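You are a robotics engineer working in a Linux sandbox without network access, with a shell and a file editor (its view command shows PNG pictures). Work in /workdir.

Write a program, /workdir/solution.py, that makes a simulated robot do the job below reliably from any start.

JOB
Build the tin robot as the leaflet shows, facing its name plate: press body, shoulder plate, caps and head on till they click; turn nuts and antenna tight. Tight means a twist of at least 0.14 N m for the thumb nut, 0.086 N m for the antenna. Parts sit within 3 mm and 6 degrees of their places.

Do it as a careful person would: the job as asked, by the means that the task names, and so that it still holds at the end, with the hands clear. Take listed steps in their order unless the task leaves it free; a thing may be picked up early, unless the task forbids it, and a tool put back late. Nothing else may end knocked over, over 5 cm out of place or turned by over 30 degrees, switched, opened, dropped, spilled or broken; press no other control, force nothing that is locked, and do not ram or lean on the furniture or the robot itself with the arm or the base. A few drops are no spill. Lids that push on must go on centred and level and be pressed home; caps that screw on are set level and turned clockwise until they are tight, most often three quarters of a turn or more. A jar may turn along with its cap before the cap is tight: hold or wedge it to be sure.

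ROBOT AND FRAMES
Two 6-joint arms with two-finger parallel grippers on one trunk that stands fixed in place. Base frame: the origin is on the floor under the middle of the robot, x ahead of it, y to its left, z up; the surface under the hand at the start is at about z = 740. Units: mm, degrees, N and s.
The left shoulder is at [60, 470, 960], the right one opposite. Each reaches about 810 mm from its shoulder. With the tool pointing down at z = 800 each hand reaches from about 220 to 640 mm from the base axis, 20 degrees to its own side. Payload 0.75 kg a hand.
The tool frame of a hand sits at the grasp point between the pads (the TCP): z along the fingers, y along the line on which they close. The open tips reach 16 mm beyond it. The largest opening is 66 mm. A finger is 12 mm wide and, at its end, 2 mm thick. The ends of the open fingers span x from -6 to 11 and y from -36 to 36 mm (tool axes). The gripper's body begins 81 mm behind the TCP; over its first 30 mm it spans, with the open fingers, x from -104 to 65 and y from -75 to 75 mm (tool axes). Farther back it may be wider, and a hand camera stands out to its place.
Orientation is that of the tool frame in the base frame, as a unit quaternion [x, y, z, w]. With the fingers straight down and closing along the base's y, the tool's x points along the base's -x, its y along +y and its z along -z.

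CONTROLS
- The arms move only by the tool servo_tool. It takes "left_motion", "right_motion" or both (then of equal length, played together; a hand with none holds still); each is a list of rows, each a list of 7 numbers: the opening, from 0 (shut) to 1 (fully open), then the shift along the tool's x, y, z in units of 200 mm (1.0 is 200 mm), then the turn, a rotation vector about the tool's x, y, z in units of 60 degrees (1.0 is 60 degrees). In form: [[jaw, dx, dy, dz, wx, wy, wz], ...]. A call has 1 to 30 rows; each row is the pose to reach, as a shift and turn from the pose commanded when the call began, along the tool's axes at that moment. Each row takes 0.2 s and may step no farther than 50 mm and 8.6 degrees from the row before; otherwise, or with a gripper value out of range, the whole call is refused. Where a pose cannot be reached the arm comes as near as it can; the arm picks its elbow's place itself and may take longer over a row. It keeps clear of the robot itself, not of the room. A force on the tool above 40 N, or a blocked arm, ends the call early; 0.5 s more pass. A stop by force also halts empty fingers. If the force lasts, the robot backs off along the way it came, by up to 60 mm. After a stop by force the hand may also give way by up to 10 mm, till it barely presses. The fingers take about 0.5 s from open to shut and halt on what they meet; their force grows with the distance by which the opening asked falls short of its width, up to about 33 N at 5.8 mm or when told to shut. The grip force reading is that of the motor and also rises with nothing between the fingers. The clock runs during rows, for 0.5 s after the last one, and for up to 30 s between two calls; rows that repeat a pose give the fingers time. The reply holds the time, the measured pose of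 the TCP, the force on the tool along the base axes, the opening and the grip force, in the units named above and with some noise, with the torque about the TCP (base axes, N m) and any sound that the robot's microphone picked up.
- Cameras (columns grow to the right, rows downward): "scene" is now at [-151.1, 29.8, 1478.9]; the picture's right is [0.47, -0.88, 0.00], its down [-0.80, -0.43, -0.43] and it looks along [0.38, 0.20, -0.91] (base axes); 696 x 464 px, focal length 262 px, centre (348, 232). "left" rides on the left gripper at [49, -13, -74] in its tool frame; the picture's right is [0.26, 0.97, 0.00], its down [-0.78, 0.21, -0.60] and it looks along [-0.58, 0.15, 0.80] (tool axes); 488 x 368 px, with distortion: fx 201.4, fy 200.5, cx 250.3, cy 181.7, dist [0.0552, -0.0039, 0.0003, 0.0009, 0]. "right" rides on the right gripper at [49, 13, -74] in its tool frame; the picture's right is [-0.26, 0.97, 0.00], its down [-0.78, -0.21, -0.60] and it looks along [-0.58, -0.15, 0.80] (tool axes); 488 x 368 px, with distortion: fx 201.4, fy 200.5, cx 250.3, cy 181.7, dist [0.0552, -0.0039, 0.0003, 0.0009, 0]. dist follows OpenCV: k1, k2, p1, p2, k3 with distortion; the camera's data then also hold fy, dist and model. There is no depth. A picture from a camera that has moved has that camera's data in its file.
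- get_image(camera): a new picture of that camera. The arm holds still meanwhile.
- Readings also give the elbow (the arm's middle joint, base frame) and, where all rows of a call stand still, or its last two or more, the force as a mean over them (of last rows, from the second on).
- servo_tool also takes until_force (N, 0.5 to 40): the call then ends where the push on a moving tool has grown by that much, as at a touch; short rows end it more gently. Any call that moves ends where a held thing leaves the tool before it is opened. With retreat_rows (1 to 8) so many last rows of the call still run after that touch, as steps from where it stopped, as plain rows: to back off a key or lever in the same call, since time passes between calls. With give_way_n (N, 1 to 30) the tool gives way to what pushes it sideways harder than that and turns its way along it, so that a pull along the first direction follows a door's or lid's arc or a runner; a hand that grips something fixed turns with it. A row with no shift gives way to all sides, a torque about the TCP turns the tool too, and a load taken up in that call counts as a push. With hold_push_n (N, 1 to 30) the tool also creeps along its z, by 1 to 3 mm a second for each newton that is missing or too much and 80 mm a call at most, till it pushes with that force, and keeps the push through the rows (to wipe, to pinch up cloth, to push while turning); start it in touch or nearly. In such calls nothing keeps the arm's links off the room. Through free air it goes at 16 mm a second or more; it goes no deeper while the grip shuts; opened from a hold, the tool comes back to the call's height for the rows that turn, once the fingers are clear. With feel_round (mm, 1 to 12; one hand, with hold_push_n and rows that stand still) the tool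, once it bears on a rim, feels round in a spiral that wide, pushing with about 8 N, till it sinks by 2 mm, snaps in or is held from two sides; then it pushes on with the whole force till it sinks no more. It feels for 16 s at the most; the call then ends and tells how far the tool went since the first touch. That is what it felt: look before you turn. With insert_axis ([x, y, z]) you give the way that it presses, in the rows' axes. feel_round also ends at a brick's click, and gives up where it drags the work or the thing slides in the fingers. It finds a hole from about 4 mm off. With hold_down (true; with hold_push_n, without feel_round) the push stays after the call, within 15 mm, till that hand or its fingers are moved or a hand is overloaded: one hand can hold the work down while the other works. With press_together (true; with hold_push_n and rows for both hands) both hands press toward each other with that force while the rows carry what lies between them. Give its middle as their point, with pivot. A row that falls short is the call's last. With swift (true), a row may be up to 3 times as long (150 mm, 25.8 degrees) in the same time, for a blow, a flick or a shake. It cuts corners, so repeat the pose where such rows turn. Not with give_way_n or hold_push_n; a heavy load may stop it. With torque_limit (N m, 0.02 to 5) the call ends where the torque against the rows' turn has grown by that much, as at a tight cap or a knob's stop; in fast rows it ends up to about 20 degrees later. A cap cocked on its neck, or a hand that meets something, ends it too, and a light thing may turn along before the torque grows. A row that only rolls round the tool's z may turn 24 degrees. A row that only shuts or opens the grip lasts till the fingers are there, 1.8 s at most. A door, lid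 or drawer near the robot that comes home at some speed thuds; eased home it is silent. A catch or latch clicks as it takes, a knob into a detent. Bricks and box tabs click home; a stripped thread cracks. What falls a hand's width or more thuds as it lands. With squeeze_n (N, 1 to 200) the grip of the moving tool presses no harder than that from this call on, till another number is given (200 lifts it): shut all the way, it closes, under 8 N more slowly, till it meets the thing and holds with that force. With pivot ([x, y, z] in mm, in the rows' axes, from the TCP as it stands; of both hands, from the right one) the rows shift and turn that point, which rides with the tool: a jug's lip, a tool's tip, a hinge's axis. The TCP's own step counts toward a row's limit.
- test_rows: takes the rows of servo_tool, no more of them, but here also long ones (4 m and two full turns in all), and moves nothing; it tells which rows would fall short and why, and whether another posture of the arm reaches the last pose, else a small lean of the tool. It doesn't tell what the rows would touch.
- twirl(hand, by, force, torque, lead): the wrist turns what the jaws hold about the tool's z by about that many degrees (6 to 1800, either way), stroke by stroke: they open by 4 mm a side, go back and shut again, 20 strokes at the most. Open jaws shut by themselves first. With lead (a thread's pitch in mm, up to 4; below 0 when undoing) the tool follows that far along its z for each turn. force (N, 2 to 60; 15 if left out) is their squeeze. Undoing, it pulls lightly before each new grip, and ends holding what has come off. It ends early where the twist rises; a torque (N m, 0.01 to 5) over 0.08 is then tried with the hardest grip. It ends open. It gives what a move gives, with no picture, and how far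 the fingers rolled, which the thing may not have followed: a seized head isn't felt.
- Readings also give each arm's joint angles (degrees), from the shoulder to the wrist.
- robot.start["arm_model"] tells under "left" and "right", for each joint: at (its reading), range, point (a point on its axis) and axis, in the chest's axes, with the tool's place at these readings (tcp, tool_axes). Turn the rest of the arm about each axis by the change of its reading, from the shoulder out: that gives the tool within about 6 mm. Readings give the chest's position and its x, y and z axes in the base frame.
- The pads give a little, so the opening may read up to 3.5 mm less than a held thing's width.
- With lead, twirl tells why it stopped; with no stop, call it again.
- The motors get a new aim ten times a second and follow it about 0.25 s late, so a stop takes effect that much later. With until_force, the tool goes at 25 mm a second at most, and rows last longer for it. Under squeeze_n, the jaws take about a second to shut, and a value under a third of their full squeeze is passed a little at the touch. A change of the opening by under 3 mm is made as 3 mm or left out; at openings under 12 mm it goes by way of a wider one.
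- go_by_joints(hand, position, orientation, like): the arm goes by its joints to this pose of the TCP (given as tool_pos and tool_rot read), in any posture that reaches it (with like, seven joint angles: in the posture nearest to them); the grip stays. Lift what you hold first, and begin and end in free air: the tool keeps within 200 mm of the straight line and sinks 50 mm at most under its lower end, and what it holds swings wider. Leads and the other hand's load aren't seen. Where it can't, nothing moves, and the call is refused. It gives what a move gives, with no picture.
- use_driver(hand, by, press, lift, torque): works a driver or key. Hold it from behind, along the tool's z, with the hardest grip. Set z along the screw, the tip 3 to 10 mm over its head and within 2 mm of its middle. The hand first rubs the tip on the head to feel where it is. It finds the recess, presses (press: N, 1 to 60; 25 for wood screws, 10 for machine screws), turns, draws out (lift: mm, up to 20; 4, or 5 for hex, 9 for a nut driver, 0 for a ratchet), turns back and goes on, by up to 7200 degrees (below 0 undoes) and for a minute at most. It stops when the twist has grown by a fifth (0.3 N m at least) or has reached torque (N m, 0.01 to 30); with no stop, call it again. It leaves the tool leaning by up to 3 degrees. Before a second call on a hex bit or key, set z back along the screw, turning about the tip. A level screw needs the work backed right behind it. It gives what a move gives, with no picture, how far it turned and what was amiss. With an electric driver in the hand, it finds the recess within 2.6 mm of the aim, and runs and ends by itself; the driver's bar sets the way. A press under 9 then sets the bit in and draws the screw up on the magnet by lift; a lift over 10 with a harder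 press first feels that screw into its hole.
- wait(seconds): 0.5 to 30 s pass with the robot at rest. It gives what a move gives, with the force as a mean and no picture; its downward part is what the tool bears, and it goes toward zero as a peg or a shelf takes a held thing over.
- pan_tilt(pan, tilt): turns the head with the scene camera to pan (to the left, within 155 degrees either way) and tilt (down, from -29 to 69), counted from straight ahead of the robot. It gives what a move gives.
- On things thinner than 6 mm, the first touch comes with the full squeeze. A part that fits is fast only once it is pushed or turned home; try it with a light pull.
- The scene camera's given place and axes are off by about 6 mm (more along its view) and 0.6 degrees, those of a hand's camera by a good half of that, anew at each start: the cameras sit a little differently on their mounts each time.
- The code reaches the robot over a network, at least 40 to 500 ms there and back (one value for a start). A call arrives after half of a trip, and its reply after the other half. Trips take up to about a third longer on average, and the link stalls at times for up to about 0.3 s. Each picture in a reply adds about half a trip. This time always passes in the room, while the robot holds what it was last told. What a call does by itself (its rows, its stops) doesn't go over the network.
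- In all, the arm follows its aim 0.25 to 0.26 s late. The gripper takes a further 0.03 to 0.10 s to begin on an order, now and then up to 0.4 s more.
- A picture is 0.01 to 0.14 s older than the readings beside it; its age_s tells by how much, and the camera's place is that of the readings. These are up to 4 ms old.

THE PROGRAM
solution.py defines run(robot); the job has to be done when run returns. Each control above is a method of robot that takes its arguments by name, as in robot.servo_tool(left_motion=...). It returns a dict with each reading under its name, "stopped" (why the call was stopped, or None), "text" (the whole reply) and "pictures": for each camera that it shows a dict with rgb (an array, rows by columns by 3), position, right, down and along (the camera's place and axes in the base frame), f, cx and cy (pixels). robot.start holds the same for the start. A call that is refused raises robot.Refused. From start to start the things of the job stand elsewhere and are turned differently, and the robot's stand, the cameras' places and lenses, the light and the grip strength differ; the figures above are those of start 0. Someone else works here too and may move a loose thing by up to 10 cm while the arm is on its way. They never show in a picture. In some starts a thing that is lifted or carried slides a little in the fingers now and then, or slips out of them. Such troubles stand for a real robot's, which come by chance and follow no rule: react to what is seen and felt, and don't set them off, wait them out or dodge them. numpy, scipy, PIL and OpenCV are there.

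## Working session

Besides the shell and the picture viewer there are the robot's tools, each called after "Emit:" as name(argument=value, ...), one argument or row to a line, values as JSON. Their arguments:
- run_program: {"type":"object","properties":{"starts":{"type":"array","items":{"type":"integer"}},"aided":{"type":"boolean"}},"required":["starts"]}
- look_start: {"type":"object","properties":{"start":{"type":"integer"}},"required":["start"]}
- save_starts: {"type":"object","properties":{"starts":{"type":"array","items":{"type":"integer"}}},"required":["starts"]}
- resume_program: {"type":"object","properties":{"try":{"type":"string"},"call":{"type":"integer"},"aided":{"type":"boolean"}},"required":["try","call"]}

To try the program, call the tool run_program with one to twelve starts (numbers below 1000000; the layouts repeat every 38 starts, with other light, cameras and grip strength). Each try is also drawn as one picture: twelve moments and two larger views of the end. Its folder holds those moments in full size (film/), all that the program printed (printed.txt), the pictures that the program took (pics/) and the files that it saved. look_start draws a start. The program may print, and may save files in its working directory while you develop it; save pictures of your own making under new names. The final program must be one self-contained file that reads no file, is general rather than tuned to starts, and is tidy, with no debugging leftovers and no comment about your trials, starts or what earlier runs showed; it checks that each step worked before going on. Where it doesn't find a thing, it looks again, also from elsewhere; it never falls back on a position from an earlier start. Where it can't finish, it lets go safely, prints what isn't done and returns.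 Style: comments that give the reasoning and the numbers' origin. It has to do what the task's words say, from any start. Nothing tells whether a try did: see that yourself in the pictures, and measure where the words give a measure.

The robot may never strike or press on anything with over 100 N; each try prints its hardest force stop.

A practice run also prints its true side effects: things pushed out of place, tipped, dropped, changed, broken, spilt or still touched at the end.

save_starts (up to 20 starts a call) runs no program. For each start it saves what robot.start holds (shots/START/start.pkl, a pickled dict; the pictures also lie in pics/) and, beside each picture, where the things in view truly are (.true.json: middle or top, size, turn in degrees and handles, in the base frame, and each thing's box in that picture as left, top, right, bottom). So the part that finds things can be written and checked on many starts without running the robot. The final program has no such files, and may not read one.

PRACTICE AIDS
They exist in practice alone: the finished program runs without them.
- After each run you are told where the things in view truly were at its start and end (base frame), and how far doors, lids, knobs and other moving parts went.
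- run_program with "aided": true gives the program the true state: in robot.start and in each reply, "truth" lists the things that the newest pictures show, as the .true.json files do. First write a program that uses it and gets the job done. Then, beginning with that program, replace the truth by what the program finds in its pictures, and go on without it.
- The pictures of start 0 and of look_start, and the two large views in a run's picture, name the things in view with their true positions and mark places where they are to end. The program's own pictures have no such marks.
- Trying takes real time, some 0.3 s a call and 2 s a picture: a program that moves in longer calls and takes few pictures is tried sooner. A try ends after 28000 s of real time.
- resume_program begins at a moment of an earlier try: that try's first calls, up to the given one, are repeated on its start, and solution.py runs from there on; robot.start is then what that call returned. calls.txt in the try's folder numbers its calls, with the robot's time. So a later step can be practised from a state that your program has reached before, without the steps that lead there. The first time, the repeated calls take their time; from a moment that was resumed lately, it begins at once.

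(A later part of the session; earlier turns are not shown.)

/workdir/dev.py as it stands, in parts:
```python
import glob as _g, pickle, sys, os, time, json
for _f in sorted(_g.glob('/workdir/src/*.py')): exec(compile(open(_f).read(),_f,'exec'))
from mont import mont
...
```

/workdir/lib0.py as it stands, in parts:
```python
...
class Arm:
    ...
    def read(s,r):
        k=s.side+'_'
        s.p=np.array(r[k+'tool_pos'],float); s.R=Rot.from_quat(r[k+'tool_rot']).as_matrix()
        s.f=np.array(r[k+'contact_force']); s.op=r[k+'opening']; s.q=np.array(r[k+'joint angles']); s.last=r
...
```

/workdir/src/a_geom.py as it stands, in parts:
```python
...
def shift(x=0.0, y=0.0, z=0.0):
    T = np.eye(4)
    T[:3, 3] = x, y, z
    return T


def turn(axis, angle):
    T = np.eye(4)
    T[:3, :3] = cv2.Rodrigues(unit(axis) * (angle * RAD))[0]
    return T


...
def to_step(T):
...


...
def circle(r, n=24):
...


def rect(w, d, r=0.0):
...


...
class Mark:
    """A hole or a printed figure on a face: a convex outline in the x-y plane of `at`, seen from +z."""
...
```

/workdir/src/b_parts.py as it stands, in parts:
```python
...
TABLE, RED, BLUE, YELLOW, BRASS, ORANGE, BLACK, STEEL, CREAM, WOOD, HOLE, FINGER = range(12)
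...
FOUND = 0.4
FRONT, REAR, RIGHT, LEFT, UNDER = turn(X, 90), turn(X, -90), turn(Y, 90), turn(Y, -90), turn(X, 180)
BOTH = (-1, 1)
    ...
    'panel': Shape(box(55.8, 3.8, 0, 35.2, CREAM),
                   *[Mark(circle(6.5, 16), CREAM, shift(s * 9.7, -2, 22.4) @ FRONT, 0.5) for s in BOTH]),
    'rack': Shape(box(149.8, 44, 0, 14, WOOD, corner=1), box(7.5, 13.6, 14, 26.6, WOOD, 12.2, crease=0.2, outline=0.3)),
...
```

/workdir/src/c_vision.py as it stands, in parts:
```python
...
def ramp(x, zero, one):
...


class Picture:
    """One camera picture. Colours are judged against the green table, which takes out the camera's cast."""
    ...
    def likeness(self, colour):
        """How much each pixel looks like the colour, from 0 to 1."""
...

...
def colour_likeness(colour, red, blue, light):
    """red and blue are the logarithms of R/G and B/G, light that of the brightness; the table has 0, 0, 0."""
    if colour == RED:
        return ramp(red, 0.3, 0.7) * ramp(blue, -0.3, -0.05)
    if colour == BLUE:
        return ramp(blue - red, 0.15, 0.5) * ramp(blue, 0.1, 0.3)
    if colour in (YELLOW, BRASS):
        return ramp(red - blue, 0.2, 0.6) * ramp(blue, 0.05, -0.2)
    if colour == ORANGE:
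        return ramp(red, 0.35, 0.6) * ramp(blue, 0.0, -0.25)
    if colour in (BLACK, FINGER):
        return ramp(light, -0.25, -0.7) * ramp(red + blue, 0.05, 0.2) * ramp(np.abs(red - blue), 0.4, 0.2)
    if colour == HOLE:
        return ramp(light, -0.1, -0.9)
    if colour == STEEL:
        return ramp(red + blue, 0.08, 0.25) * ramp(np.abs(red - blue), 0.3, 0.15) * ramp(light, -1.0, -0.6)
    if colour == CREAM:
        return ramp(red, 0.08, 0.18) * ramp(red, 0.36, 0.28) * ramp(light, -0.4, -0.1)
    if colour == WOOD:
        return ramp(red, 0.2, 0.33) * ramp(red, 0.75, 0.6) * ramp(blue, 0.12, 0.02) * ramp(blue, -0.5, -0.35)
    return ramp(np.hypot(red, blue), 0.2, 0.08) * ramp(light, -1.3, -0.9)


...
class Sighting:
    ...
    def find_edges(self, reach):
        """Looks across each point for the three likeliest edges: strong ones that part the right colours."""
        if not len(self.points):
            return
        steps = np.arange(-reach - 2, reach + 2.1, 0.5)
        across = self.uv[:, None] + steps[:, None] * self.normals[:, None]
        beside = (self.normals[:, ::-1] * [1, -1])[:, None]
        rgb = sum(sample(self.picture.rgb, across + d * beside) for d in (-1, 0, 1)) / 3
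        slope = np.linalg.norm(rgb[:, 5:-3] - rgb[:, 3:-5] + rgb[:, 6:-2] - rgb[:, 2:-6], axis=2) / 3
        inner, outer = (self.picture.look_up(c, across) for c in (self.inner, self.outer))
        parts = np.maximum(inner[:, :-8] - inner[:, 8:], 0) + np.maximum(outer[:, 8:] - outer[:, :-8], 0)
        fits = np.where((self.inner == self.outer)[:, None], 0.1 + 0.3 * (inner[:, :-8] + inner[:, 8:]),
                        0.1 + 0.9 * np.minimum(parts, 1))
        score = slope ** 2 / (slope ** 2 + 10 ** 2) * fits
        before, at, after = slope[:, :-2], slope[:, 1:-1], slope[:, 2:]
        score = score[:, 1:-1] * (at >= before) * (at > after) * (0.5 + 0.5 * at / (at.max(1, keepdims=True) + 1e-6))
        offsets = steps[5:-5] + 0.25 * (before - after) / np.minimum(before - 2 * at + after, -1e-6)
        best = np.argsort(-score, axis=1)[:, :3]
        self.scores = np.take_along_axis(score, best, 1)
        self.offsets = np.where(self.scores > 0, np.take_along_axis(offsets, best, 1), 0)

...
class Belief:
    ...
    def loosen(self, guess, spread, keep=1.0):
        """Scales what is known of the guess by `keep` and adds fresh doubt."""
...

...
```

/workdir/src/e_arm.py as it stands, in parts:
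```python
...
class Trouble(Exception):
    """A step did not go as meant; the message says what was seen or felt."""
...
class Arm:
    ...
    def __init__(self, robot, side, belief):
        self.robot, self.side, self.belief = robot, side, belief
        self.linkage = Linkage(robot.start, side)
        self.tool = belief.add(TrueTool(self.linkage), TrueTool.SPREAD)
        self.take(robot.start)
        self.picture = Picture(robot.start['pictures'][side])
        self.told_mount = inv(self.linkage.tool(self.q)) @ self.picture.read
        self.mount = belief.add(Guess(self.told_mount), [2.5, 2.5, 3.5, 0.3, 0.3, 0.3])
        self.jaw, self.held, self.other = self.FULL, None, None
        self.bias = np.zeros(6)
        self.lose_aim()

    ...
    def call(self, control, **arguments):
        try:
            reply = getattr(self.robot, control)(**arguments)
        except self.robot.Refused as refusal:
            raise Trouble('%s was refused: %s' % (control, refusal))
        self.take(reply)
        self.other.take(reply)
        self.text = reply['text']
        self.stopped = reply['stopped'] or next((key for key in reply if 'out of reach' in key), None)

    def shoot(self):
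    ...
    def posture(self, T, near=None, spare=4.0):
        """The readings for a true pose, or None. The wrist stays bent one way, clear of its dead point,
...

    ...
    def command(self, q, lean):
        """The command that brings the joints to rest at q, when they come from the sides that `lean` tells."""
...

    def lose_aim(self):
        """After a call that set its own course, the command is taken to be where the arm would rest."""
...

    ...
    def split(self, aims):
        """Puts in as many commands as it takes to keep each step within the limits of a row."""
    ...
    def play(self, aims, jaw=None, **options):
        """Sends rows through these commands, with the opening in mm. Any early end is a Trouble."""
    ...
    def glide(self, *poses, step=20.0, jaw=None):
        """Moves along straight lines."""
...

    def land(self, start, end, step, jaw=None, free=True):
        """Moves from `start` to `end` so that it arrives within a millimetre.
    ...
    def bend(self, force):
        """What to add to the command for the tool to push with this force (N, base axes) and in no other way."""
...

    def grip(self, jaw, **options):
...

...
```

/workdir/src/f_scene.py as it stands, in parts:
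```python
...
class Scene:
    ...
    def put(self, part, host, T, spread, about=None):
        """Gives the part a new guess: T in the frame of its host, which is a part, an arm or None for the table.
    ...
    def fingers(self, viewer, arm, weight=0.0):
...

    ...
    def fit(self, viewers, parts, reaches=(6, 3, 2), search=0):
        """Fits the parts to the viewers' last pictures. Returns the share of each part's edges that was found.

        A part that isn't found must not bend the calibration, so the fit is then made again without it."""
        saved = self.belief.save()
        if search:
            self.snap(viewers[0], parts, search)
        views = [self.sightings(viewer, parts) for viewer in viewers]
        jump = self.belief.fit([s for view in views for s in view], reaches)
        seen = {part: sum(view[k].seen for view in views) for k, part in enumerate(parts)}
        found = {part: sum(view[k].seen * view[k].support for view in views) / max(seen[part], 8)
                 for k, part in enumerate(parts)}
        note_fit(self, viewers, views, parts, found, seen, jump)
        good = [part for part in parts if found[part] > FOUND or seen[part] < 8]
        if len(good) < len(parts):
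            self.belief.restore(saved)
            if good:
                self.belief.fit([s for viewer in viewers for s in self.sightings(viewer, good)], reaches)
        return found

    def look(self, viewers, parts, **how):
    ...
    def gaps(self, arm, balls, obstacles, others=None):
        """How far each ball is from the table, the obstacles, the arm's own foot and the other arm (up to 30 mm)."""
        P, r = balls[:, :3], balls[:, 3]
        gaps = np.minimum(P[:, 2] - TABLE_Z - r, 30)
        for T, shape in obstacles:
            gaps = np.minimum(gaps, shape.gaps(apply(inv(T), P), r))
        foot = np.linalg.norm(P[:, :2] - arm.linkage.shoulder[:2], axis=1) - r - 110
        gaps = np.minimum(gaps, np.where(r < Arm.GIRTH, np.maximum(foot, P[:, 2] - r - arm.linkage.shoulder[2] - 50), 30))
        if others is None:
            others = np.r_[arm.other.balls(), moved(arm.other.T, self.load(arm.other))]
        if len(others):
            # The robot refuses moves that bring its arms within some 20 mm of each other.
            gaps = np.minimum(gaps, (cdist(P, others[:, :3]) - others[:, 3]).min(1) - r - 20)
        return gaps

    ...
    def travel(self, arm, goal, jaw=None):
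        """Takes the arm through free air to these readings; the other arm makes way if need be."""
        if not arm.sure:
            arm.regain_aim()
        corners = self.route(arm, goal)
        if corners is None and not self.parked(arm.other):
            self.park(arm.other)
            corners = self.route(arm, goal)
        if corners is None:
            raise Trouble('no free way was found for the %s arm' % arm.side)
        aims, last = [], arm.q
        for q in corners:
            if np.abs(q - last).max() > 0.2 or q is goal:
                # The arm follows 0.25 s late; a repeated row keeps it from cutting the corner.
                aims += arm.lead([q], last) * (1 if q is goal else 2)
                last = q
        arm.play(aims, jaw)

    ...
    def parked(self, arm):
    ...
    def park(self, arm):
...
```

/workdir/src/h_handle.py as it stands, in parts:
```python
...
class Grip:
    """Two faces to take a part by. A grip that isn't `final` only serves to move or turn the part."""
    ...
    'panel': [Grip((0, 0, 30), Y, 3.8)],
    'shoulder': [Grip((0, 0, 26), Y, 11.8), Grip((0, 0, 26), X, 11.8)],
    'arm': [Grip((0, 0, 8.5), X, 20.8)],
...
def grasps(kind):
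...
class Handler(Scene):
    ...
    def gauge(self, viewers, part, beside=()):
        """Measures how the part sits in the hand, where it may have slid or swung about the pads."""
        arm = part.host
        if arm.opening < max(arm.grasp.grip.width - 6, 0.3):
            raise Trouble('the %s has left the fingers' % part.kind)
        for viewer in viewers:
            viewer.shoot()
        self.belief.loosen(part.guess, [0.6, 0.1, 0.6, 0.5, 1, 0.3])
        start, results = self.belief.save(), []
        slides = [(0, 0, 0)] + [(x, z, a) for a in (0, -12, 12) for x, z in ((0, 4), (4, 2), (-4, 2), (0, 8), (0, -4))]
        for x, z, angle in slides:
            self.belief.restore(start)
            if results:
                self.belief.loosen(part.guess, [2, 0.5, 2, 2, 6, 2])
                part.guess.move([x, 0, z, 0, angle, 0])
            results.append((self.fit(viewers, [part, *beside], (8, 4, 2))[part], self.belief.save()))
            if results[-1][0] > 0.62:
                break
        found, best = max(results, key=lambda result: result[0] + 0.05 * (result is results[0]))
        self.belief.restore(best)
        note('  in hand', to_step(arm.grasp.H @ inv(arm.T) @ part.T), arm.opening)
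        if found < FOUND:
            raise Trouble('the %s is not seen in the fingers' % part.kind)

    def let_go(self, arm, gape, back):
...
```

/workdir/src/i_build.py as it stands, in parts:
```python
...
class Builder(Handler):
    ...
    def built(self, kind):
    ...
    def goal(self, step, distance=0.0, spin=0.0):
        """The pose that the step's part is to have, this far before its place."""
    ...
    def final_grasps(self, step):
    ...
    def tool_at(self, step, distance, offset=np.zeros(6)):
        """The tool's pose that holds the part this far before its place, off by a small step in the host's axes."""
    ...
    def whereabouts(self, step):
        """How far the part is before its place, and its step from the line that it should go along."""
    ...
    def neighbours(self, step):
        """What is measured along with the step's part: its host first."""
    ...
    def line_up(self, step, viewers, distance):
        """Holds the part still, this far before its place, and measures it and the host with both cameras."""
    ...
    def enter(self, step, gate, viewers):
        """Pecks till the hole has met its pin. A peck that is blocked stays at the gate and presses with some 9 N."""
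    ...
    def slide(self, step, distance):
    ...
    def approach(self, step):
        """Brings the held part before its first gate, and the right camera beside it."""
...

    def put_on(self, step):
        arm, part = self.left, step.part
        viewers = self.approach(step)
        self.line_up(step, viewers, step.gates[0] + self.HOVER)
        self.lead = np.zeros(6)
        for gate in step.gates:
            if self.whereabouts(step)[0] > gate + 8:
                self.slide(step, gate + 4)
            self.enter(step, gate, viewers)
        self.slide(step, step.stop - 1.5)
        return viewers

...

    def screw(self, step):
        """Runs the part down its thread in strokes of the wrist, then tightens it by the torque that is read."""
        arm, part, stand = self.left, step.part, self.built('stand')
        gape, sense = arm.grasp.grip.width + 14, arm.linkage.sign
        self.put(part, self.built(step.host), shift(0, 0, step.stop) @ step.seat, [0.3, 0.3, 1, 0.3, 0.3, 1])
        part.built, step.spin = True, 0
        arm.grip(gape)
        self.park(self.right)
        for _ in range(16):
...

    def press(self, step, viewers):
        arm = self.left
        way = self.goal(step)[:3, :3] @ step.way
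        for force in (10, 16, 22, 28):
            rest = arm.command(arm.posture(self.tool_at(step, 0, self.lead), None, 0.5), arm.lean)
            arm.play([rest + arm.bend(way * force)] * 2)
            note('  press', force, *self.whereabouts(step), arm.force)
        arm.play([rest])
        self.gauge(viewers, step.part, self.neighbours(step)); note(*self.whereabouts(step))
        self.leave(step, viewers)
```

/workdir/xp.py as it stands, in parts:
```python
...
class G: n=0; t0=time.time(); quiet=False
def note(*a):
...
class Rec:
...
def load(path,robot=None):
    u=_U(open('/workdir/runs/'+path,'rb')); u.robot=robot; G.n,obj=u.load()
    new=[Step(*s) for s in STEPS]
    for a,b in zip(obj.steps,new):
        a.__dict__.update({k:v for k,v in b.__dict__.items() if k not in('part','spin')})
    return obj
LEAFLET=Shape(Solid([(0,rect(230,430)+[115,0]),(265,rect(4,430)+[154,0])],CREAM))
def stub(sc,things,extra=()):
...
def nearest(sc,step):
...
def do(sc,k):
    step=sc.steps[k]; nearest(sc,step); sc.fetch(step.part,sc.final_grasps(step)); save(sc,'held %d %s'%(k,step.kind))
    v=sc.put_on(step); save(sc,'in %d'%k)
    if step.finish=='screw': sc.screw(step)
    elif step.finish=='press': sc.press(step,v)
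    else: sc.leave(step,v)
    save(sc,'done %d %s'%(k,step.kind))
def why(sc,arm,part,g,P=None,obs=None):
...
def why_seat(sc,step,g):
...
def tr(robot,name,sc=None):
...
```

View /workdir/v/a.png

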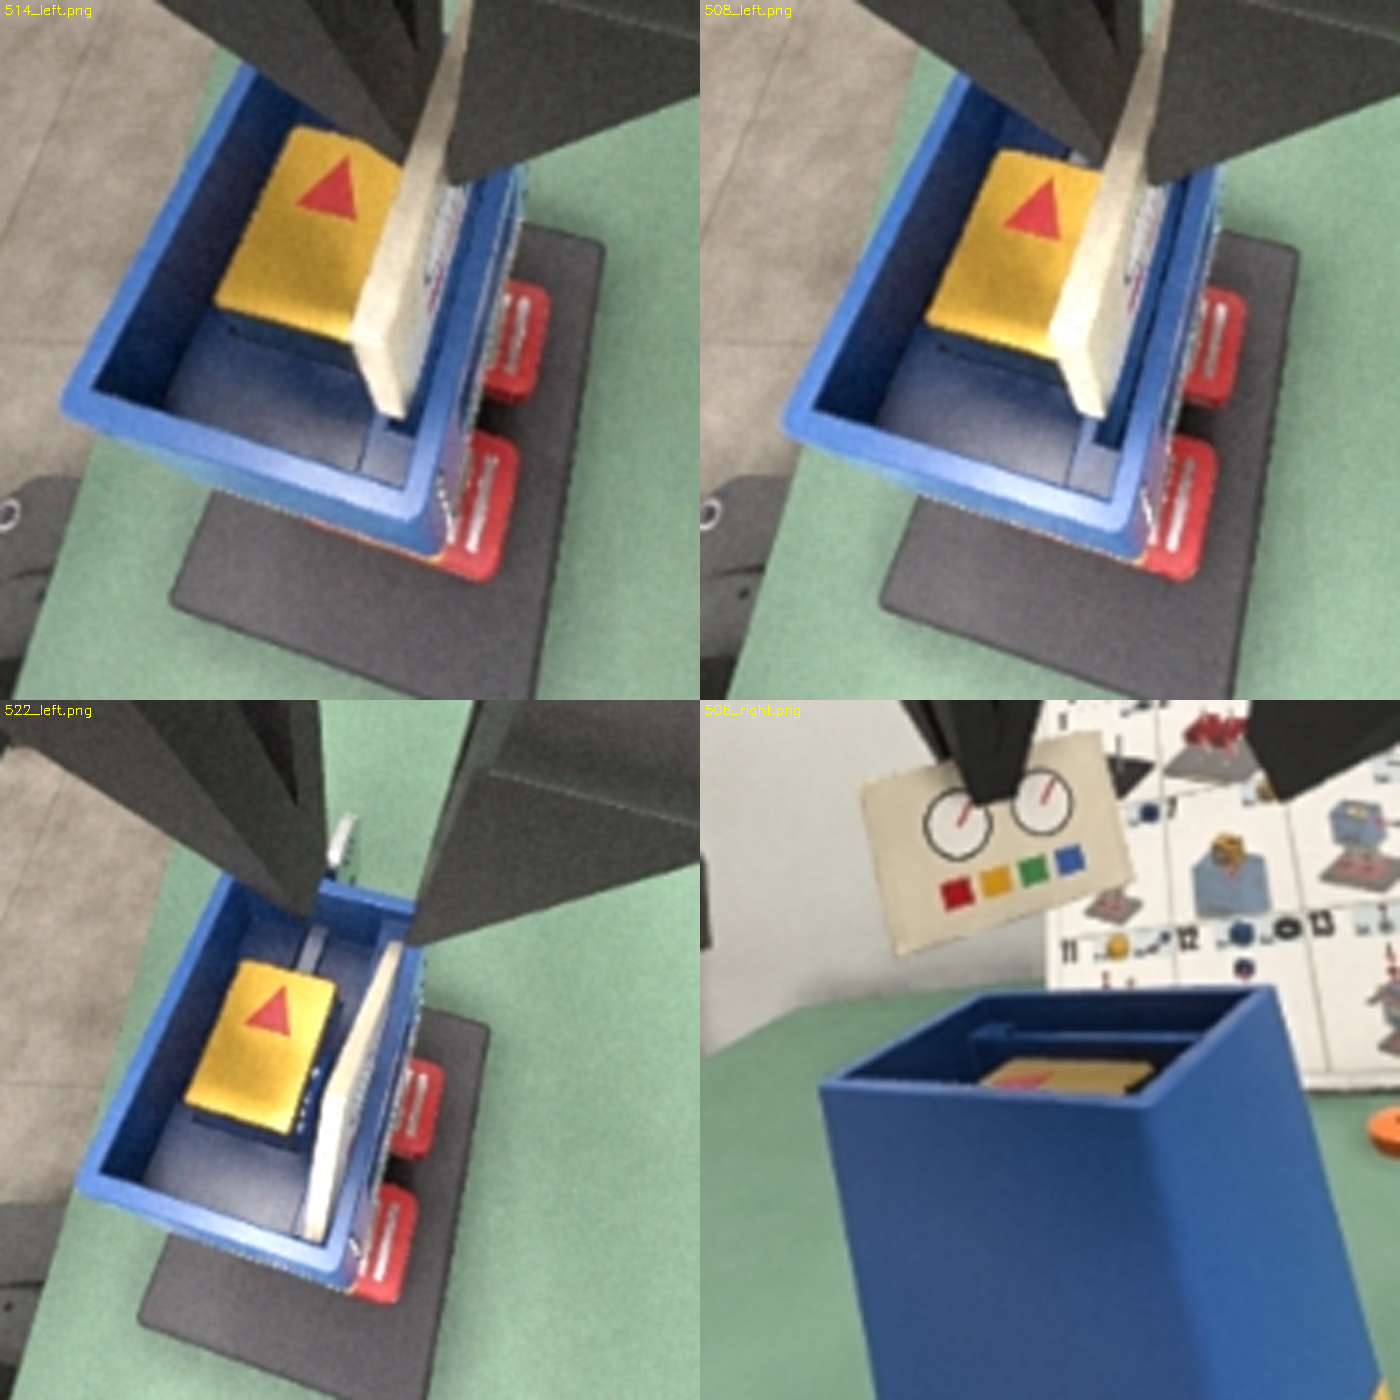

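```bash
cd /workdir; python - <<'E'
import cv2,numpy as np
H=cv2.getPerspectiveTransform(np.float32([(860,786),(1098,730),(1135,885),(895,955)]),np.float32([(-28,35.4),(28,35.4),(28,0),(-28,0)]))
p=np.float32([[(957,893),(996,882),(1033,871),(1070,860),(957,824),(1041,802),(940,882),(968,876),(975,904),(946,912),(923,826),(992,822)]])
print(cv2.perspectiveTransform(p,H).round(1))
E
python - <<'E'
import re
def sub(f,a,b,n=1):
    s=open('/workdir/src/'+f).read(); assert a in s,(f,a); open('/workdir/src/'+f,'w').write(s.replace(a,b,n))
sub('c_vision.py',"""        fits = np.where((self.inner == self.outer)[:, None], 0.1 + 0.3 * (inner[:, :-8] + inner[:, 8:]),
                        0.1 + 0.9 * np.minimum(parts, 1))
""","""        # Where no table shows beyond an outline, the background is unknown and only the inner colour can tell.
        unknown = (self.outer == TABLE) & (outer[:, len(steps) // 2:].max(1) < 0.5)
        parts += 0.55 * inner[:, :-8] * unknown[:, None]
        fits = np.where((self.inner == self.outer)[:, None], 0.1 + 0.3 * (inner[:, :-8] + inner[:, 8:]),
                        0.1 + 0.9 * np.minimum(parts, 1))
""")
sub('c_vision.py',"ramp(red, 0.08, 0.18) * ramp(red, 0.36, 0.28) * ramp(light, -0.4, -0.1)","ramp(red, 0.08, 0.18) * ramp(red, 0.42, 0.32) * ramp(red - blue, 0.04, 0.13) * ramp(light, -0.6, -0.3)")
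E
cat > ed.py <<'E'
def sub(f,a,b,n=1):
    p=f if '/' in f else '/workdir/src/'+f
    s=open(p).read(); assert a in s,(f,a); open(p,'w').write(s.replace(a,b,n))
def cut(f,a,b,new):
    "replace from the start of a up to the start of b (or the end of file)"
    p=f if '/' in f else '/workdir/src/'+f
    s=open(p).read(); i=s.index(a); j=s.index(b,i+1) if b else len(s); open(p,'w').write(s[:i]+new+s[j:])
E
python - <<'E'
import sys; sys.path.insert(0,'/workdir')
from xp import *
import glob
from PIL import Image
for f,pts in (('032_start4/pics/506_right',[(870,850),(1110,830),(920,925),(800,850),(760,760),(1250,1040),(1200,790)]),('032_start4/pics/514_left',[(375,360),(410,250),(420,320)])):
    d=json.load(open('runs/'+f+'.json')); d['rgb']=np.array(Image.open('runs/'+f+'.png').convert('RGB')); P=Picture(d)
    for x,y in pts:
        if 'right' in f: u,v=487-(170+(x-700)/4.375),367-(190+(y-700)/4.375)
        else: u,v=487-(120+x/3.89),367-(180+y/3.89)
        print(f[-9:],x,y,P.rgb[int(v),int(u)],P.tint[int(v),int(u)],P.likeness(CREAM)[int(v),int(u)])
E
```

```text
[[[-12.4   8.7]
  [ -3.4   8.8]
  [  5.3   8.9]
  [ 14.2   9.1]
  [ -9.1  22.7]
  [ 10.7  22.9]
  [-15.5  11.9]
  [ -9.2  11.5]
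  [ -9.    5.5]
  [-15.6   5.6]
  [-16.5  24.1]
  [ -1.4  21.3]]]
506_right 870 850 [194. 186. 165.] [0.24 0.05 0.21] 1.0
506_right 1110 830 [212. 198. 171.] [0.26 0.02 0.27] 1.0
506_right 920 925 [201. 187. 161.] [0.26 0.02 0.21] 1.0
506_right 800 850 [201. 198. 188.] [0.21 0.11 0.28] 0.6110505
506_right 760 760 [206. 203. 193.] [0.21 0.11 0.3 ] 0.62047064
506_right 1250 1040 [ 63.  98. 148.] [-0.19  0.53 -0.36] 0.0
506_right 1200 790 [241. 232. 221.] [0.23 0.11 0.42] 0.8669266
/514_left 375 360 [255. 243. 220.] [0.22 0.06 0.38] 1.0
/514_left 410 250 [211. 200. 175.] [0.22 0.03 0.19] 1.0
/514_left 420 320 [184. 184. 179.] [0.17 0.13 0.12] 0.027581045
```

```bash
cd /workdir; grep -h "heard" runs/*/log.txt | sort | uniq -c; python - <<'E'
from ed import *
sub('c_vision.py',"ramp(red - blue, 0.04, 0.13)","ramp(red - blue, 0.08, 0.16)")
sub('b_parts.py',"""                   *[Mark(circle(6.5, 16), CREAM, shift(s * 9.7, -2, 22.4) @ FRONT, 0.5) for s in BOTH]),""",
"""                   *[Mark(rect(6.4, 6.4), colour, shift(x, -2, 8.8) @ FRONT)
                     for x, colour in ((-13.3, RED), (-4.4, YELLOW), (13.3, BLUE))]),""")
sub('e_arm.py',"""        self.text = reply['text']
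""","""        self.text = reply['text']
        self.clicks += 'heard' in self.text and any(sound in self.text.split('heard')[1] for sound in ('snap', 'click'))
""")
sub('e_arm.py',"""        self.bias = np.zeros(6)
        self.lose_aim()""","""        self.bias, self.clicks = np.zeros(6), 0
        self.lose_aim()""")
sub('f_scene.py',"""        good = [part for part in parts if found[part] > FOUND or seen[part] < 8]
""","""        self.hidden = [part for part in parts if seen[part] < 8]
        good = [part for part in parts if found[part] > FOUND or part in self.hidden]
""")
sub('f_scene.py',"""        if corners is None and not self.parked(arm.other):
""","""        if corners is None and not self.parked(arm.other) and not arm.other.held:
""")
sub('f_scene.py',"""            # The robot refuses moves that bring its arms within some 20 mm of each other.
            gaps = np.minimum(gaps, (cdist(P, others[:, :3]) - others[:, 3]).min(1) - r - 20)""","""            # The robot refuses moves that bring its arms within some 20 mm of each other.
            gaps = np.minimum(gaps, (cdist(P, others[:, :3]) - others[:, 3]).min(1) - r - 20)""")
sub('h_handle.py',"""            if results[-1][0] > 0.62:
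                break
        found, best = max(results, key=lambda result: result[0] + 0.05 * (result is results[0]))""","""            if results[-1][0] > 0.62:
                break
            if len(results) == 1 and part in self.hidden:
                return
        found, best = max(results, key=lambda result: result[0] + 0.08 * (result is results[0]))""")
cut('i_build.py',"    def put_on(self, step):","    def screw(self, step):",'''    def feed(self, step, viewers):
        for gate in step.gates:
            if self.whereabouts(step)[0] > gate + 8:
                self.slide(step, gate + 4)
            self.enter(step, gate, viewers)
        self.slide(step, step.stop - 1.5)

    def tuck_in(self, step):
        """The panel's slot leaves it 0.5 mm each way, and a corner that catches would swing it in the fingers.

        So one corner goes in first, leaning on the front wall and then on the slot's end, which guide the rest."""
        arm, (wall, slot) = self.left, step.gates
        side = min(BOTH, key=lambda s: self.tool_at(step, wall, np.r_[0, 0, 0, 0, s * 12, 0])[2, 2]
                   + 9 * (arm.posture(self.tool_at(step, wall, np.r_[0, 0, 0, 0, s * 14, 0])) is None))
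        corner = shift(side * step.part.shape.high[0])

        def at(distance, x, y, tilt):
            return self.tool_at(step, distance, to_step(shift(side * x, y) @ corner @ turn(Y, side * tilt) @ inv(corner)))

        arm.land(at(wall + 8, -4, 1.5, 12), at(slot + 3.5, -4, 1.5, 12), 2, free=False)
        note('  tuck', *self.whereabouts(step), arm.force)
        arm.glide(at(slot + 3.5, -4, -1.8, 12), at(slot - 5, -4, -1.5, 12), step=1.5)
        note('  tuck', *self.whereabouts(step), arm.force)
        arm.glide(at(slot - 5, 1.5, -1.2, 9), at(slot - 5, 2.2, -1, 0), at(slot - 10, 1, -0.5, 0), at(step.stop, 0, 0, 0), step=1.5)
        note('  tuck', *self.whereabouts(step), arm.force)

    def put_on(self, step):
        """Brings the part onto its pins, and checks with both cameras that it has not just slid in the fingers."""
        arm, part = self.left, step.part
        viewers = self.approach(step)
        arm.clicks = 0
        for _ in range(3):
            self.line_up(step, viewers, step.gates[0] + self.HOVER)
            self.lead = np.zeros(6)
            if part.kind == 'panel':
                self.tuck_in(step)
            else:
                self.feed(step, viewers)
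            self.belief.loosen(part.guess, [0.5, 0, 1.5, 0, 3, 0])
            self.gauge(viewers, part, self.neighbours(step))
            distance, error = self.whereabouts(step)
            note('  in place', distance, error)
            if distance < step.stop + 2.5 and np.linalg.norm(error[:3]) < 3 and np.linalg.norm(error[3:]) < 6:
                return viewers
            self.draw_out(step)
        raise Trouble('the %s stops %.0f mm short of its place' % (part.kind, distance))

    def draw_out(self, step):
        way = self.goal(step)[:3, :3] @ step.way
        length = step.gates[0] + self.HOVER + 5 - self.whereabouts(step)[0]
        self.left.glide(shift(*(-way * length)) @ self.left.T, step=6)

    def leave(self, step, viewers):
        arm, part = self.left, step.part
        self.put(part, self.built(step.host), step.seat, [0.7, 0.7, 1.5, 0.7, 0.7, 1.5])
        part.built, step.spin = True, 0
        self.let_go(arm, arm.grasp.grip.width + 10, max(step.gates[0] - 20, 0) + 35)
        self.belief.loosen(self.built('stand').guess, [0.5, 0.5, 0, 0, 0, 0.4])
        found = self.look(viewers, [part] + self.neighbours(step))
        note('placed', part.kind, found[part], *self.whereabouts(step))
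        self.park(self.right)

''')
cut('i_build.py',"    def press(self, step, viewers):",None,'''    def press(self, step):
        """Push fits take up to 25 N; the push stays under the 40 N at which the robot stops by itself."""
        arm = self.left
        way = self.goal(step)[:3, :3] @ step.way
        rest = arm.command(arm.posture(self.tool_at(step, 0, self.lead), None, 0.5), arm.lean)
        for force in (12, 18, 24, 29, 33):
            if not arm.clicks:
                arm.play([rest + arm.bend(way * force)] * 2)
                note('  press', force, *self.whereabouts(step), arm.force)
        arm.play([rest])
        if not arm.clicks:
            raise Trouble('the %s does not click' % step.kind)
''')
sub('/workdir/xp.py',"""    elif step.finish=='press': sc.press(step,v)
    else: sc.leave(step,v)""","""    else:
        if step.finish=='press': sc.press(step)
        sc.leave(step,v)""")
sub('/workdir/xp.py',"""    return obj
LEAFLET""","""    for a in obj.arms: a.__dict__.setdefault('clicks',0); a.picture.maps={}
    return obj
LEAFLET""")
E
cat > solution.py <<'E'
import sys; sys.path.insert(0,'/workdir')
from xp import *
def run(robot):
    robot=Rec(robot); sc=load('031_start4/ck_429.pkl',robot); L,R=sc.arms
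    do(sc,10); tr(robot,'panel')
    do(sc,11); tr(robot,'shoulder')
    do(sc,12); tr(robot,'arm')
E
```

```text
      1 heard: snap
```

Emit:
resume_program(
  try="031_start4",
  call=429,
  aided=true,
)

```text
start 4: the program crashed; ended at 934 s after 33 calls; force stops 0; side effects: none; picture: runs/033_start4/film.png
truly, at the start (base frame, mm): robot stand middle [473.0, 48.0, 790.0], turned 89.0 degrees; robot foot middle [609.0, 535.0, 748.0], turned 17.0 degrees; robot leg middle [460.0, 176.0, 763.0], turned -55.0 degrees; robot foot middle [472.0, 274.0, 748.0], turned 100.0 degrees; robot leg middle [596.0, 176.0, 763.0], turned -75.0 degrees; hip plate middle [346.0, 111.0, 745.0], turned -47.0 degrees; spring motor middle [315.0, 293.0, 757.0], turned 157.0 degrees; chest panel middle [631.0, 401.0, 761.0], turned -84.0 degrees; winding key middle [639.0, 328.0, 763.0], turned -84.0 degrees; robot arm middle [423.0, -224.0, 748.0], turned -83.0 degrees; robot arm middle [579.0, 4.0, 748.0], turned -1.0 degrees; neck ring middle [418.0, -162.0, 745.0], turned -12.0 degrees; crown disc middle [647.0, 157.0, 745.0], turned -103.0 degrees; thumb nut middle [406.0, 301.0, 747.0], turned 54.0 degrees; thumb nut middle [534.0, 212.0, 747.0], turned -36.0 degrees; robot body middle [440.0, 504.0, 768.0], turned 105.0 degrees
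truly, at the end (base frame, mm): robot stand middle [366.0, 178.0, 790.0], turned 78.0 degrees; robot foot middle [376.0, 198.0, 764.0], turned 78.0 degrees; robot leg middle [356.0, 158.0, 795.0], turned -109.0 degrees; robot foot middle [367.0, 155.0, 764.0], turned 78.0 degrees; robot leg middle [365.0, 201.0, 795.0], turned -132.0 degrees; hip plate middle [361.0, 179.0, 823.0], turned -102.0 degrees; spring motor middle [357.0, 180.0, 869.0], turned 78.0 degrees; robot arm middle [423.0, -224.0, 748.0], turned -83.0 degrees; robot arm middle [579.0, 4.0, 748.0], turned -1.0 degrees; neck ring middle [418.0, -162.0, 745.0], turned -12.0 degrees; crown disc middle [647.0, 157.0, 745.0], turned -103.0 degrees; robot body middle [361.0, 179.0, 859.0], turned 78.0 degrees; shoulder plate middle [329.0, -37.0, 758.0], turned 65.0 degrees; shoulder cap middle [534.0, -101.0, 747.0], turned 76.0 degrees; shoulder cap middle [658.0, -227.0, 747.0], turned 142.0 degrees; robot head middle [360.0, -390.0, 761.0], turned -30.0 degrees
Traceback (most recent call last):
  File "solution.py", line 6, in run
    do(sc,11); tr(robot,'shoulder')
    ~~^^^^^^^
  File "/workdir/xp.py", line 81, in do
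    step=sc.steps[k]; nearest(sc,step); sc.fetch(step.part,sc.final_grasps(step)); save(sc,'held %d %s'%(k,step.kind))
                                        ~~~~~~~~^^^^^^^^^^^^^^^^^^^^^^^^^^^^^^^^^
  File "/workdir/src/h_handle.py", line 298, in fetch
    if self.pick(arm, part, grasp):
       ~~~~~~~~~^^^^^^^^^^^^^^^^^^
  File "/workdir/src/h_handle.py", line 237, in pick
    if not self.close_on(arm, part, grasp):
           ~~~~~~~~~~~~~^^^^^^^^^^^^^^^^^^
  File "/workdir/src/h_handle.py", line 233, in close_on
    raise Trouble('the fingers shut to %.1f mm on the %s' % (width, part.kind))
dev.Trouble: the fingers shut to 17.7 mm on the shoulder
```

```bash
cd /workdir; cat runs/033_start4/out.txt; ls runs/033_start4 runs/033_start4/pics
```

```text
429 move panel left [ 0.  0. 30.] 0 0 [630.28 400.22 760.98] False
431     fit l panel 0.84/51 rack 0.84/144 jump 3.1
432   grasp miss [ 0.22 -1.22  0.16 -0.14  0.08  0.16] [ 1.5 -0.5  1.2] [-0.   -0.16  0.22  0.11 -0.25 -0.05]
435     fit l panel 0.80/45 jump 0.7
435   in hand [-1.19 -0.2   0.61 -0.29  0.37  0.11] 2.90
435 CHECKPOINT held 10 panel real 12
439     fit lr panel 0.81/141 jump 0.9
439   in hand [-1.25 -0.36  1.14 -0.48  0.24 -0.08] 2.90
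441     fit l panel 0.78/50 body 0.76/106 stand 0.86/80 leg 0.00/0 leg 0.00/0 hip 0.09/0 motor 0.78/50 nut 0.00/0 nut 0.00/0 key 0.17/2 jump 0.7
441   in hand [-1.34 -0.4   1.18 -0.49  0.15 -0.1 ] 2.90
445     fit lr panel 0.83/118 body 0.77/228 stand 0.86/104 leg 0.72/22 leg 0.59/20 hip 0.82/81 motor 0.77/47 nut 0.00/0 nut 0.00/0 key 0.77/11 jump 2.5
445   in hand [-1.17 -0.32  1.3  -0.26  0.18 -0.01] 2.90
445   lined up 47.71 [-0.91  0.84  0.    0.3   0.   -0.19] [0.24 0.24 0.33 0.42 0.39 0.39]
446   tuck 44.30 [-5.16  1.59  0.    0.17 12.13  0.57] [ 0.3 -0.5  2.5]
447   tuck 36.22 [-3.32 -1.09  0.    0.36 11.99 -0.23] [ 0.6 -1.1  3.4]
448   tuck 18.58 [ 0.87 -0.6   0.   -0.06 -0.33  0.11] [0.7 0.6 1.6]
450     fit lr panel 0.78/50 body 0.75/214 stand 0.86/108 leg 0.76/23 leg 0.59/21 hip 0.79/83 motor 0.72/49 nut 0.00/0 nut 0.00/0 key 0.80/11 jump 2.1
450   in hand [-0.67 -0.29  1.46 -0.25 -0.87 -0.06] 2.90
450   in place 18.62 [ 0.63  0.03  0.    0.09 -1.23 -0.  ]
450 CHECKPOINT in 10 real 62
454     fit lr panel 0.87/39 body 0.76/232 stand 0.86/98 leg 0.73/23 leg 0.64/23 hip 0.82/80 motor 0.74/59 nut 0.00/0 nut 0.00/0 key 0.78/23 jump 1.0
454 placed panel 0.87 -0.01 [-0.09  0.35  0.   -0.12 -0.01 -0.06]
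455 CHECKPOINT done 10 panel real 77
456 TRUTH [([381.0, 175.0, 869.0], 78.0, 0, [852.0, 887.0])]
456 move shoulder left [ 0.  0. 26.] 0 0 [328.4 -37.9 757.7] False
458     fit l shoulder 0.72/314 jump 0.9
459   grasp miss [ 1.42  0.24  1.48 -0.16  0.32  0.03] [0.6 0.8 1.8] [ 0.04 -0.08  0.2   0.13 -0.17 -0.11]
runs/033_start4:
calls.txt
ck_435.pkl
ck_450.pkl
ck_455.pkl
film
film.png
joints.txt
log.txt
out.txt
ov_0431l.jpg
ov_0435l.jpg
ov_0439l.jpg
ov_0439r.jpg
ov_0441l.jpg
ov_0445l.jpg
ov_0445r.jpg
ov_0450l.jpg
ov_0450r.jpg
ov_0454l.jpg
ov_0454r.jpg
ov_0458l.jpg
pics
printed.txt
solution.py

runs/033_start4/pics:
496_right.json
496_right.png
498_left.json
498_left.png
502_left.json
502_left.png
505_left.json
505_left.png
506_right.json
506_right.png
508_left.json
508_left.png
511_left.json
511_left.png
512_right.json
512_right.png
516_left.json
516_left.png
517_right.json
517_right.png
520_left.json
520_left.png
521_right.json
521_right.png
524_right.json
524_right.png
526_left.json
526_left.png
```

```bash
cd /workdir; python - <<'E'
from ed import *
sub('h_handle.py',"[Grip((0, 0, 26), Y, 11.8), Grip((0, 0, 26), X, 11.8)]","[Grip((0, 0, 28), Y, 11.8), Grip((0, 0, 28), X, 11.8)]")
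E
cat > solution.py <<'E'
import sys; sys.path.insert(0,'/workdir')
from xp import *
def run(robot):
    robot=Rec(robot); sc=load('033_start4/ck_455.pkl',robot); L,R=sc.arms
    do(sc,11); tr(robot,'shoulder')
    do(sc,12); tr(robot,'arm')
E
```

```text
(no output)
```

Emit:
resume_program(
  try="033_start4",
  call=455,
  aided=true,
)

```text
start 4: the program crashed; ended at 975 s after 28 calls; force stops 0; side effects: none; picture: runs/034_start4/film.png
truly, at the start (base frame, mm): robot stand middle [473.0, 48.0, 790.0], turned 89.0 degrees; robot foot middle [609.0, 535.0, 748.0], turned 17.0 degrees; robot leg middle [460.0, 176.0, 763.0], turned -55.0 degrees; robot foot middle [472.0, 274.0, 748.0], turned 100.0 degrees; robot leg middle [596.0, 176.0, 763.0], turned -75.0 degrees; hip plate middle [346.0, 111.0, 745.0], turned -47.0 degrees; spring motor middle [315.0, 293.0, 757.0], turned 157.0 degrees; chest panel middle [631.0, 401.0, 761.0], turned -84.0 degrees; winding key middle [639.0, 328.0, 763.0], turned -84.0 degrees; robot arm middle [423.0, -224.0, 748.0], turned -83.0 degrees; robot arm middle [579.0, 4.0, 748.0], turned -1.0 degrees; neck ring middle [418.0, -162.0, 745.0], turned -12.0 degrees; crown disc middle [647.0, 157.0, 745.0], turned -103.0 degrees; thumb nut middle [406.0, 301.0, 747.0], turned 54.0 degrees; thumb nut middle [534.0, 212.0, 747.0], turned -36.0 degrees; robot body middle [440.0, 504.0, 768.0], turned 105.0 degrees
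truly, at the end (base frame, mm): robot stand middle [366.0, 178.0, 790.0], turned 78.0 degrees; robot foot middle [376.0, 198.0, 764.0], turned 78.0 degrees; robot leg middle [356.0, 158.0, 795.0], turned -109.0 degrees; robot foot middle [367.0, 155.0, 764.0], turned 78.0 degrees; robot leg middle [365.0, 201.0, 795.0], turned -132.0 degrees; hip plate middle [361.0, 179.0, 823.0], turned -102.0 degrees; robot arm middle [423.0, -224.0, 748.0], turned -83.0 degrees; robot arm middle [579.0, 4.0, 748.0], turned -1.0 degrees; neck ring middle [418.0, -162.0, 745.0], turned -12.0 degrees; crown disc middle [647.0, 157.0, 745.0], turned -103.0 degrees; robot body middle [361.0, 179.0, 859.0], turned 78.0 degrees; shoulder plate middle [361.0, 179.0, 907.0], turned 78.0 degrees; shoulder cap middle [534.0, -101.0, 747.0], turned 76.0 degrees; shoulder cap middle [658.0, -227.0, 747.0], turned 142.0 degrees; robot head middle [360.0, -390.0, 761.0], turned -30.0 degrees; antenna middle [596.0, -112.0, 747.0], turned -21.0 degrees
Traceback (most recent call last):
  File "solution.py", line 6, in run
    do(sc,12); tr(robot,'arm')
    ~~^^^^^^^
  File "/workdir/xp.py", line 81, in do
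    step=sc.steps[k]; nearest(sc,step); sc.fetch(step.part,sc.final_grasps(step)); save(sc,'held %d %s'%(k,step.kind))
                                        ~~~~~~~~^^^^^^^^^^^^^^^^^^^^^^^^^^^^^^^^^
  File "/workdir/src/h_handle.py", line 296, in fetch
    arm, grasp, place = self.next_move(part, finals, keep_out)
                        ~~~~~~~~~~~~~~^^^^^^^^^^^^^^^^^^^^^^^^
  File "/workdir/src/h_handle.py", line 197, in next_move
    raise Trouble('no hand can get at the %s' % part.kind)
dev.Trouble: no hand can get at the arm
```

```bash
cd /workdir; cat runs/034_start4/out.txt | cut -c1-220; cat > t.py <<'E'
from xp import *
class Fake:
    start=pickle.load(open('shots/4/start.pkl','rb')); Refused=KeyError
import glob
G.quiet=True
f=sorted(glob.glob('runs/034_start4/ck_*'))[-1][5:]; sc=load(f,Fake); print(f)
step=sc.steps[12]; nearest(sc,step); p=step.part; print(p.T, len(sc.final_grasps(step)))
for g in grasps('arm'):
    if abs(g.tilt)<=50 and g.tilt%20==0: print(g.spin,g.tilt,[why(sc,a,p,g) for a in sc.arms],why_seat(sc,step,g) if g.tilt==0 else '')
E
python t.py
```

```text
455 move shoulder left [ 0.  0. 28.] 0 0 [328.4 -37.9 757.7] False
457     fit l shoulder 0.73/310 jump 1.2
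458   grasp miss [ 1.56  0.18  1.18 -0.04  0.43  0.11] [-0.2  1.2  1.4] [ 0.02 -0.09  0.2   0.17 -0.15 -0.16]
461     fit l shoulder 0.66/331 jump 0.2
461   in hand [-0.04 -1.19  1.36 -0.29  0.08 -0.12] 10.90
461 CHECKPOINT held 11 shoulder real 72
463     fit l shoulder 0.66/332 body 0.74/49 stand 0.86/58 hip 0.07/0 motor 0.00/0 panel 0.00/0 key 0.00/0 jump 0.7
463   in hand [-0.01 -1.1   1.35 -0.24  0.05 -0.1 ] 10.90
467     fit lr shoulder 0.70/462 body 0.74/126 stand 0.83/59 hip 0.81/83 motor 0.00/0 panel 0.00/0 key 0.79/16 jump 1.6
467   in hand [ 0.   -1.13  1.4  -0.38  0.11 -0.07] 10.90
467   lined up 11.81 [-0.54  0.51  0.   -0.04 -0.07  0.18] [0.22 0.2  0.26 0.25 0.16 0.15]
468   peck 0 depth 1.1 push 6.3 [ 0.41 -0.28  0.   -0.15 -0.17  0.14] [0. 0. 0.] [0. 0. 0.]
469   peck 1 depth 4.2 push 1.8 [-0.16  0.04  0.    0.29 -0.1   0.13] [0. 0. 0.] [-0.21  0.14  0.  ]
470   slid -1.50 1.28 [-0.33 -0.05  0.    0.17 -0.01  0.13] 9.30
472     fit lr shoulder 0.69/472 body 0.81/111 stand 0.83/61 hip 0.83/110 motor 0.00/0 panel 0.00/0 key 0.79/16 jump 2.1
472   in hand [-0.01 -1.26  1.42 -0.66  0.15 -0.07] 10.90
472   in place 1.18 [-0.5  -0.23  0.   -0.27 -0.06  0.03]
472 CHECKPOINT in 11 real 105
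473   press 12 1.05 [-0.51  0.11  0.   -0.3  -0.04 -0.05] [ 1.2  0.1 12.9]
474   press 18 0.96 [-0.54  0.28  0.   -0.2  -0.03  0.06] [-1.9  2.6 15.5]
475   press 24 0.86 [-0.55  0.38  0.   -0.2  -0.04 -0.05] [-1.2  1.3 18.4]
476   >> servo_tool heard: snap
476   press 29 -0.00 [-0.01  0.52  0.    0.05 -0.23 -0.05] [-0.7  3.3 20. ]
481     fit lr shoulder 0.75/451 body 0.81/92 stand 0.83/56 hip 0.83/61 motor 0.00/0 panel 0.00/0 key 0.79/16 jump 1.4
481 placed shoulder 0.75 0.23 [-0.13  0.1   0.   -0.46 -0.1  -0.09]
482 CHECKPOINT done 11 shoulder real 133
483 TRUTH [([361.0, 179.0, 907.0], 78.0, 0, [889.0, 925.0]), ([534.0, -101.0, 747.0], 76.0, 0, [740.0, 754.0]), ([658.0, -227.0, 747.0], 142.0, 0, [740.0, 754.0])]
034_start4/ck_482.pkl
[[  1.     0.02   0.   579.56]
 [ -0.02   1.     0.    36.31]
 [  0.     0.     1.   740.  ]
 [  0.     0.     0.     1.  ]] 2
0 -40 ['ik', 'ik'] 
0 -20 ['ik', 'ik'] 
0 0 ['ik', 'ik'] ['[]']
0 20 ['ik', 'ik'] 
0 40 ['ik', 'ik'] 
180 -40 ['ik', 'ik'] 
180 -20 ['ik', 'ik'] 
180 0 ['ik', 'ik'] ['[]']
180 20 ['ik', 'ik'] 
180 40 ['ik', 'ik'] 
```

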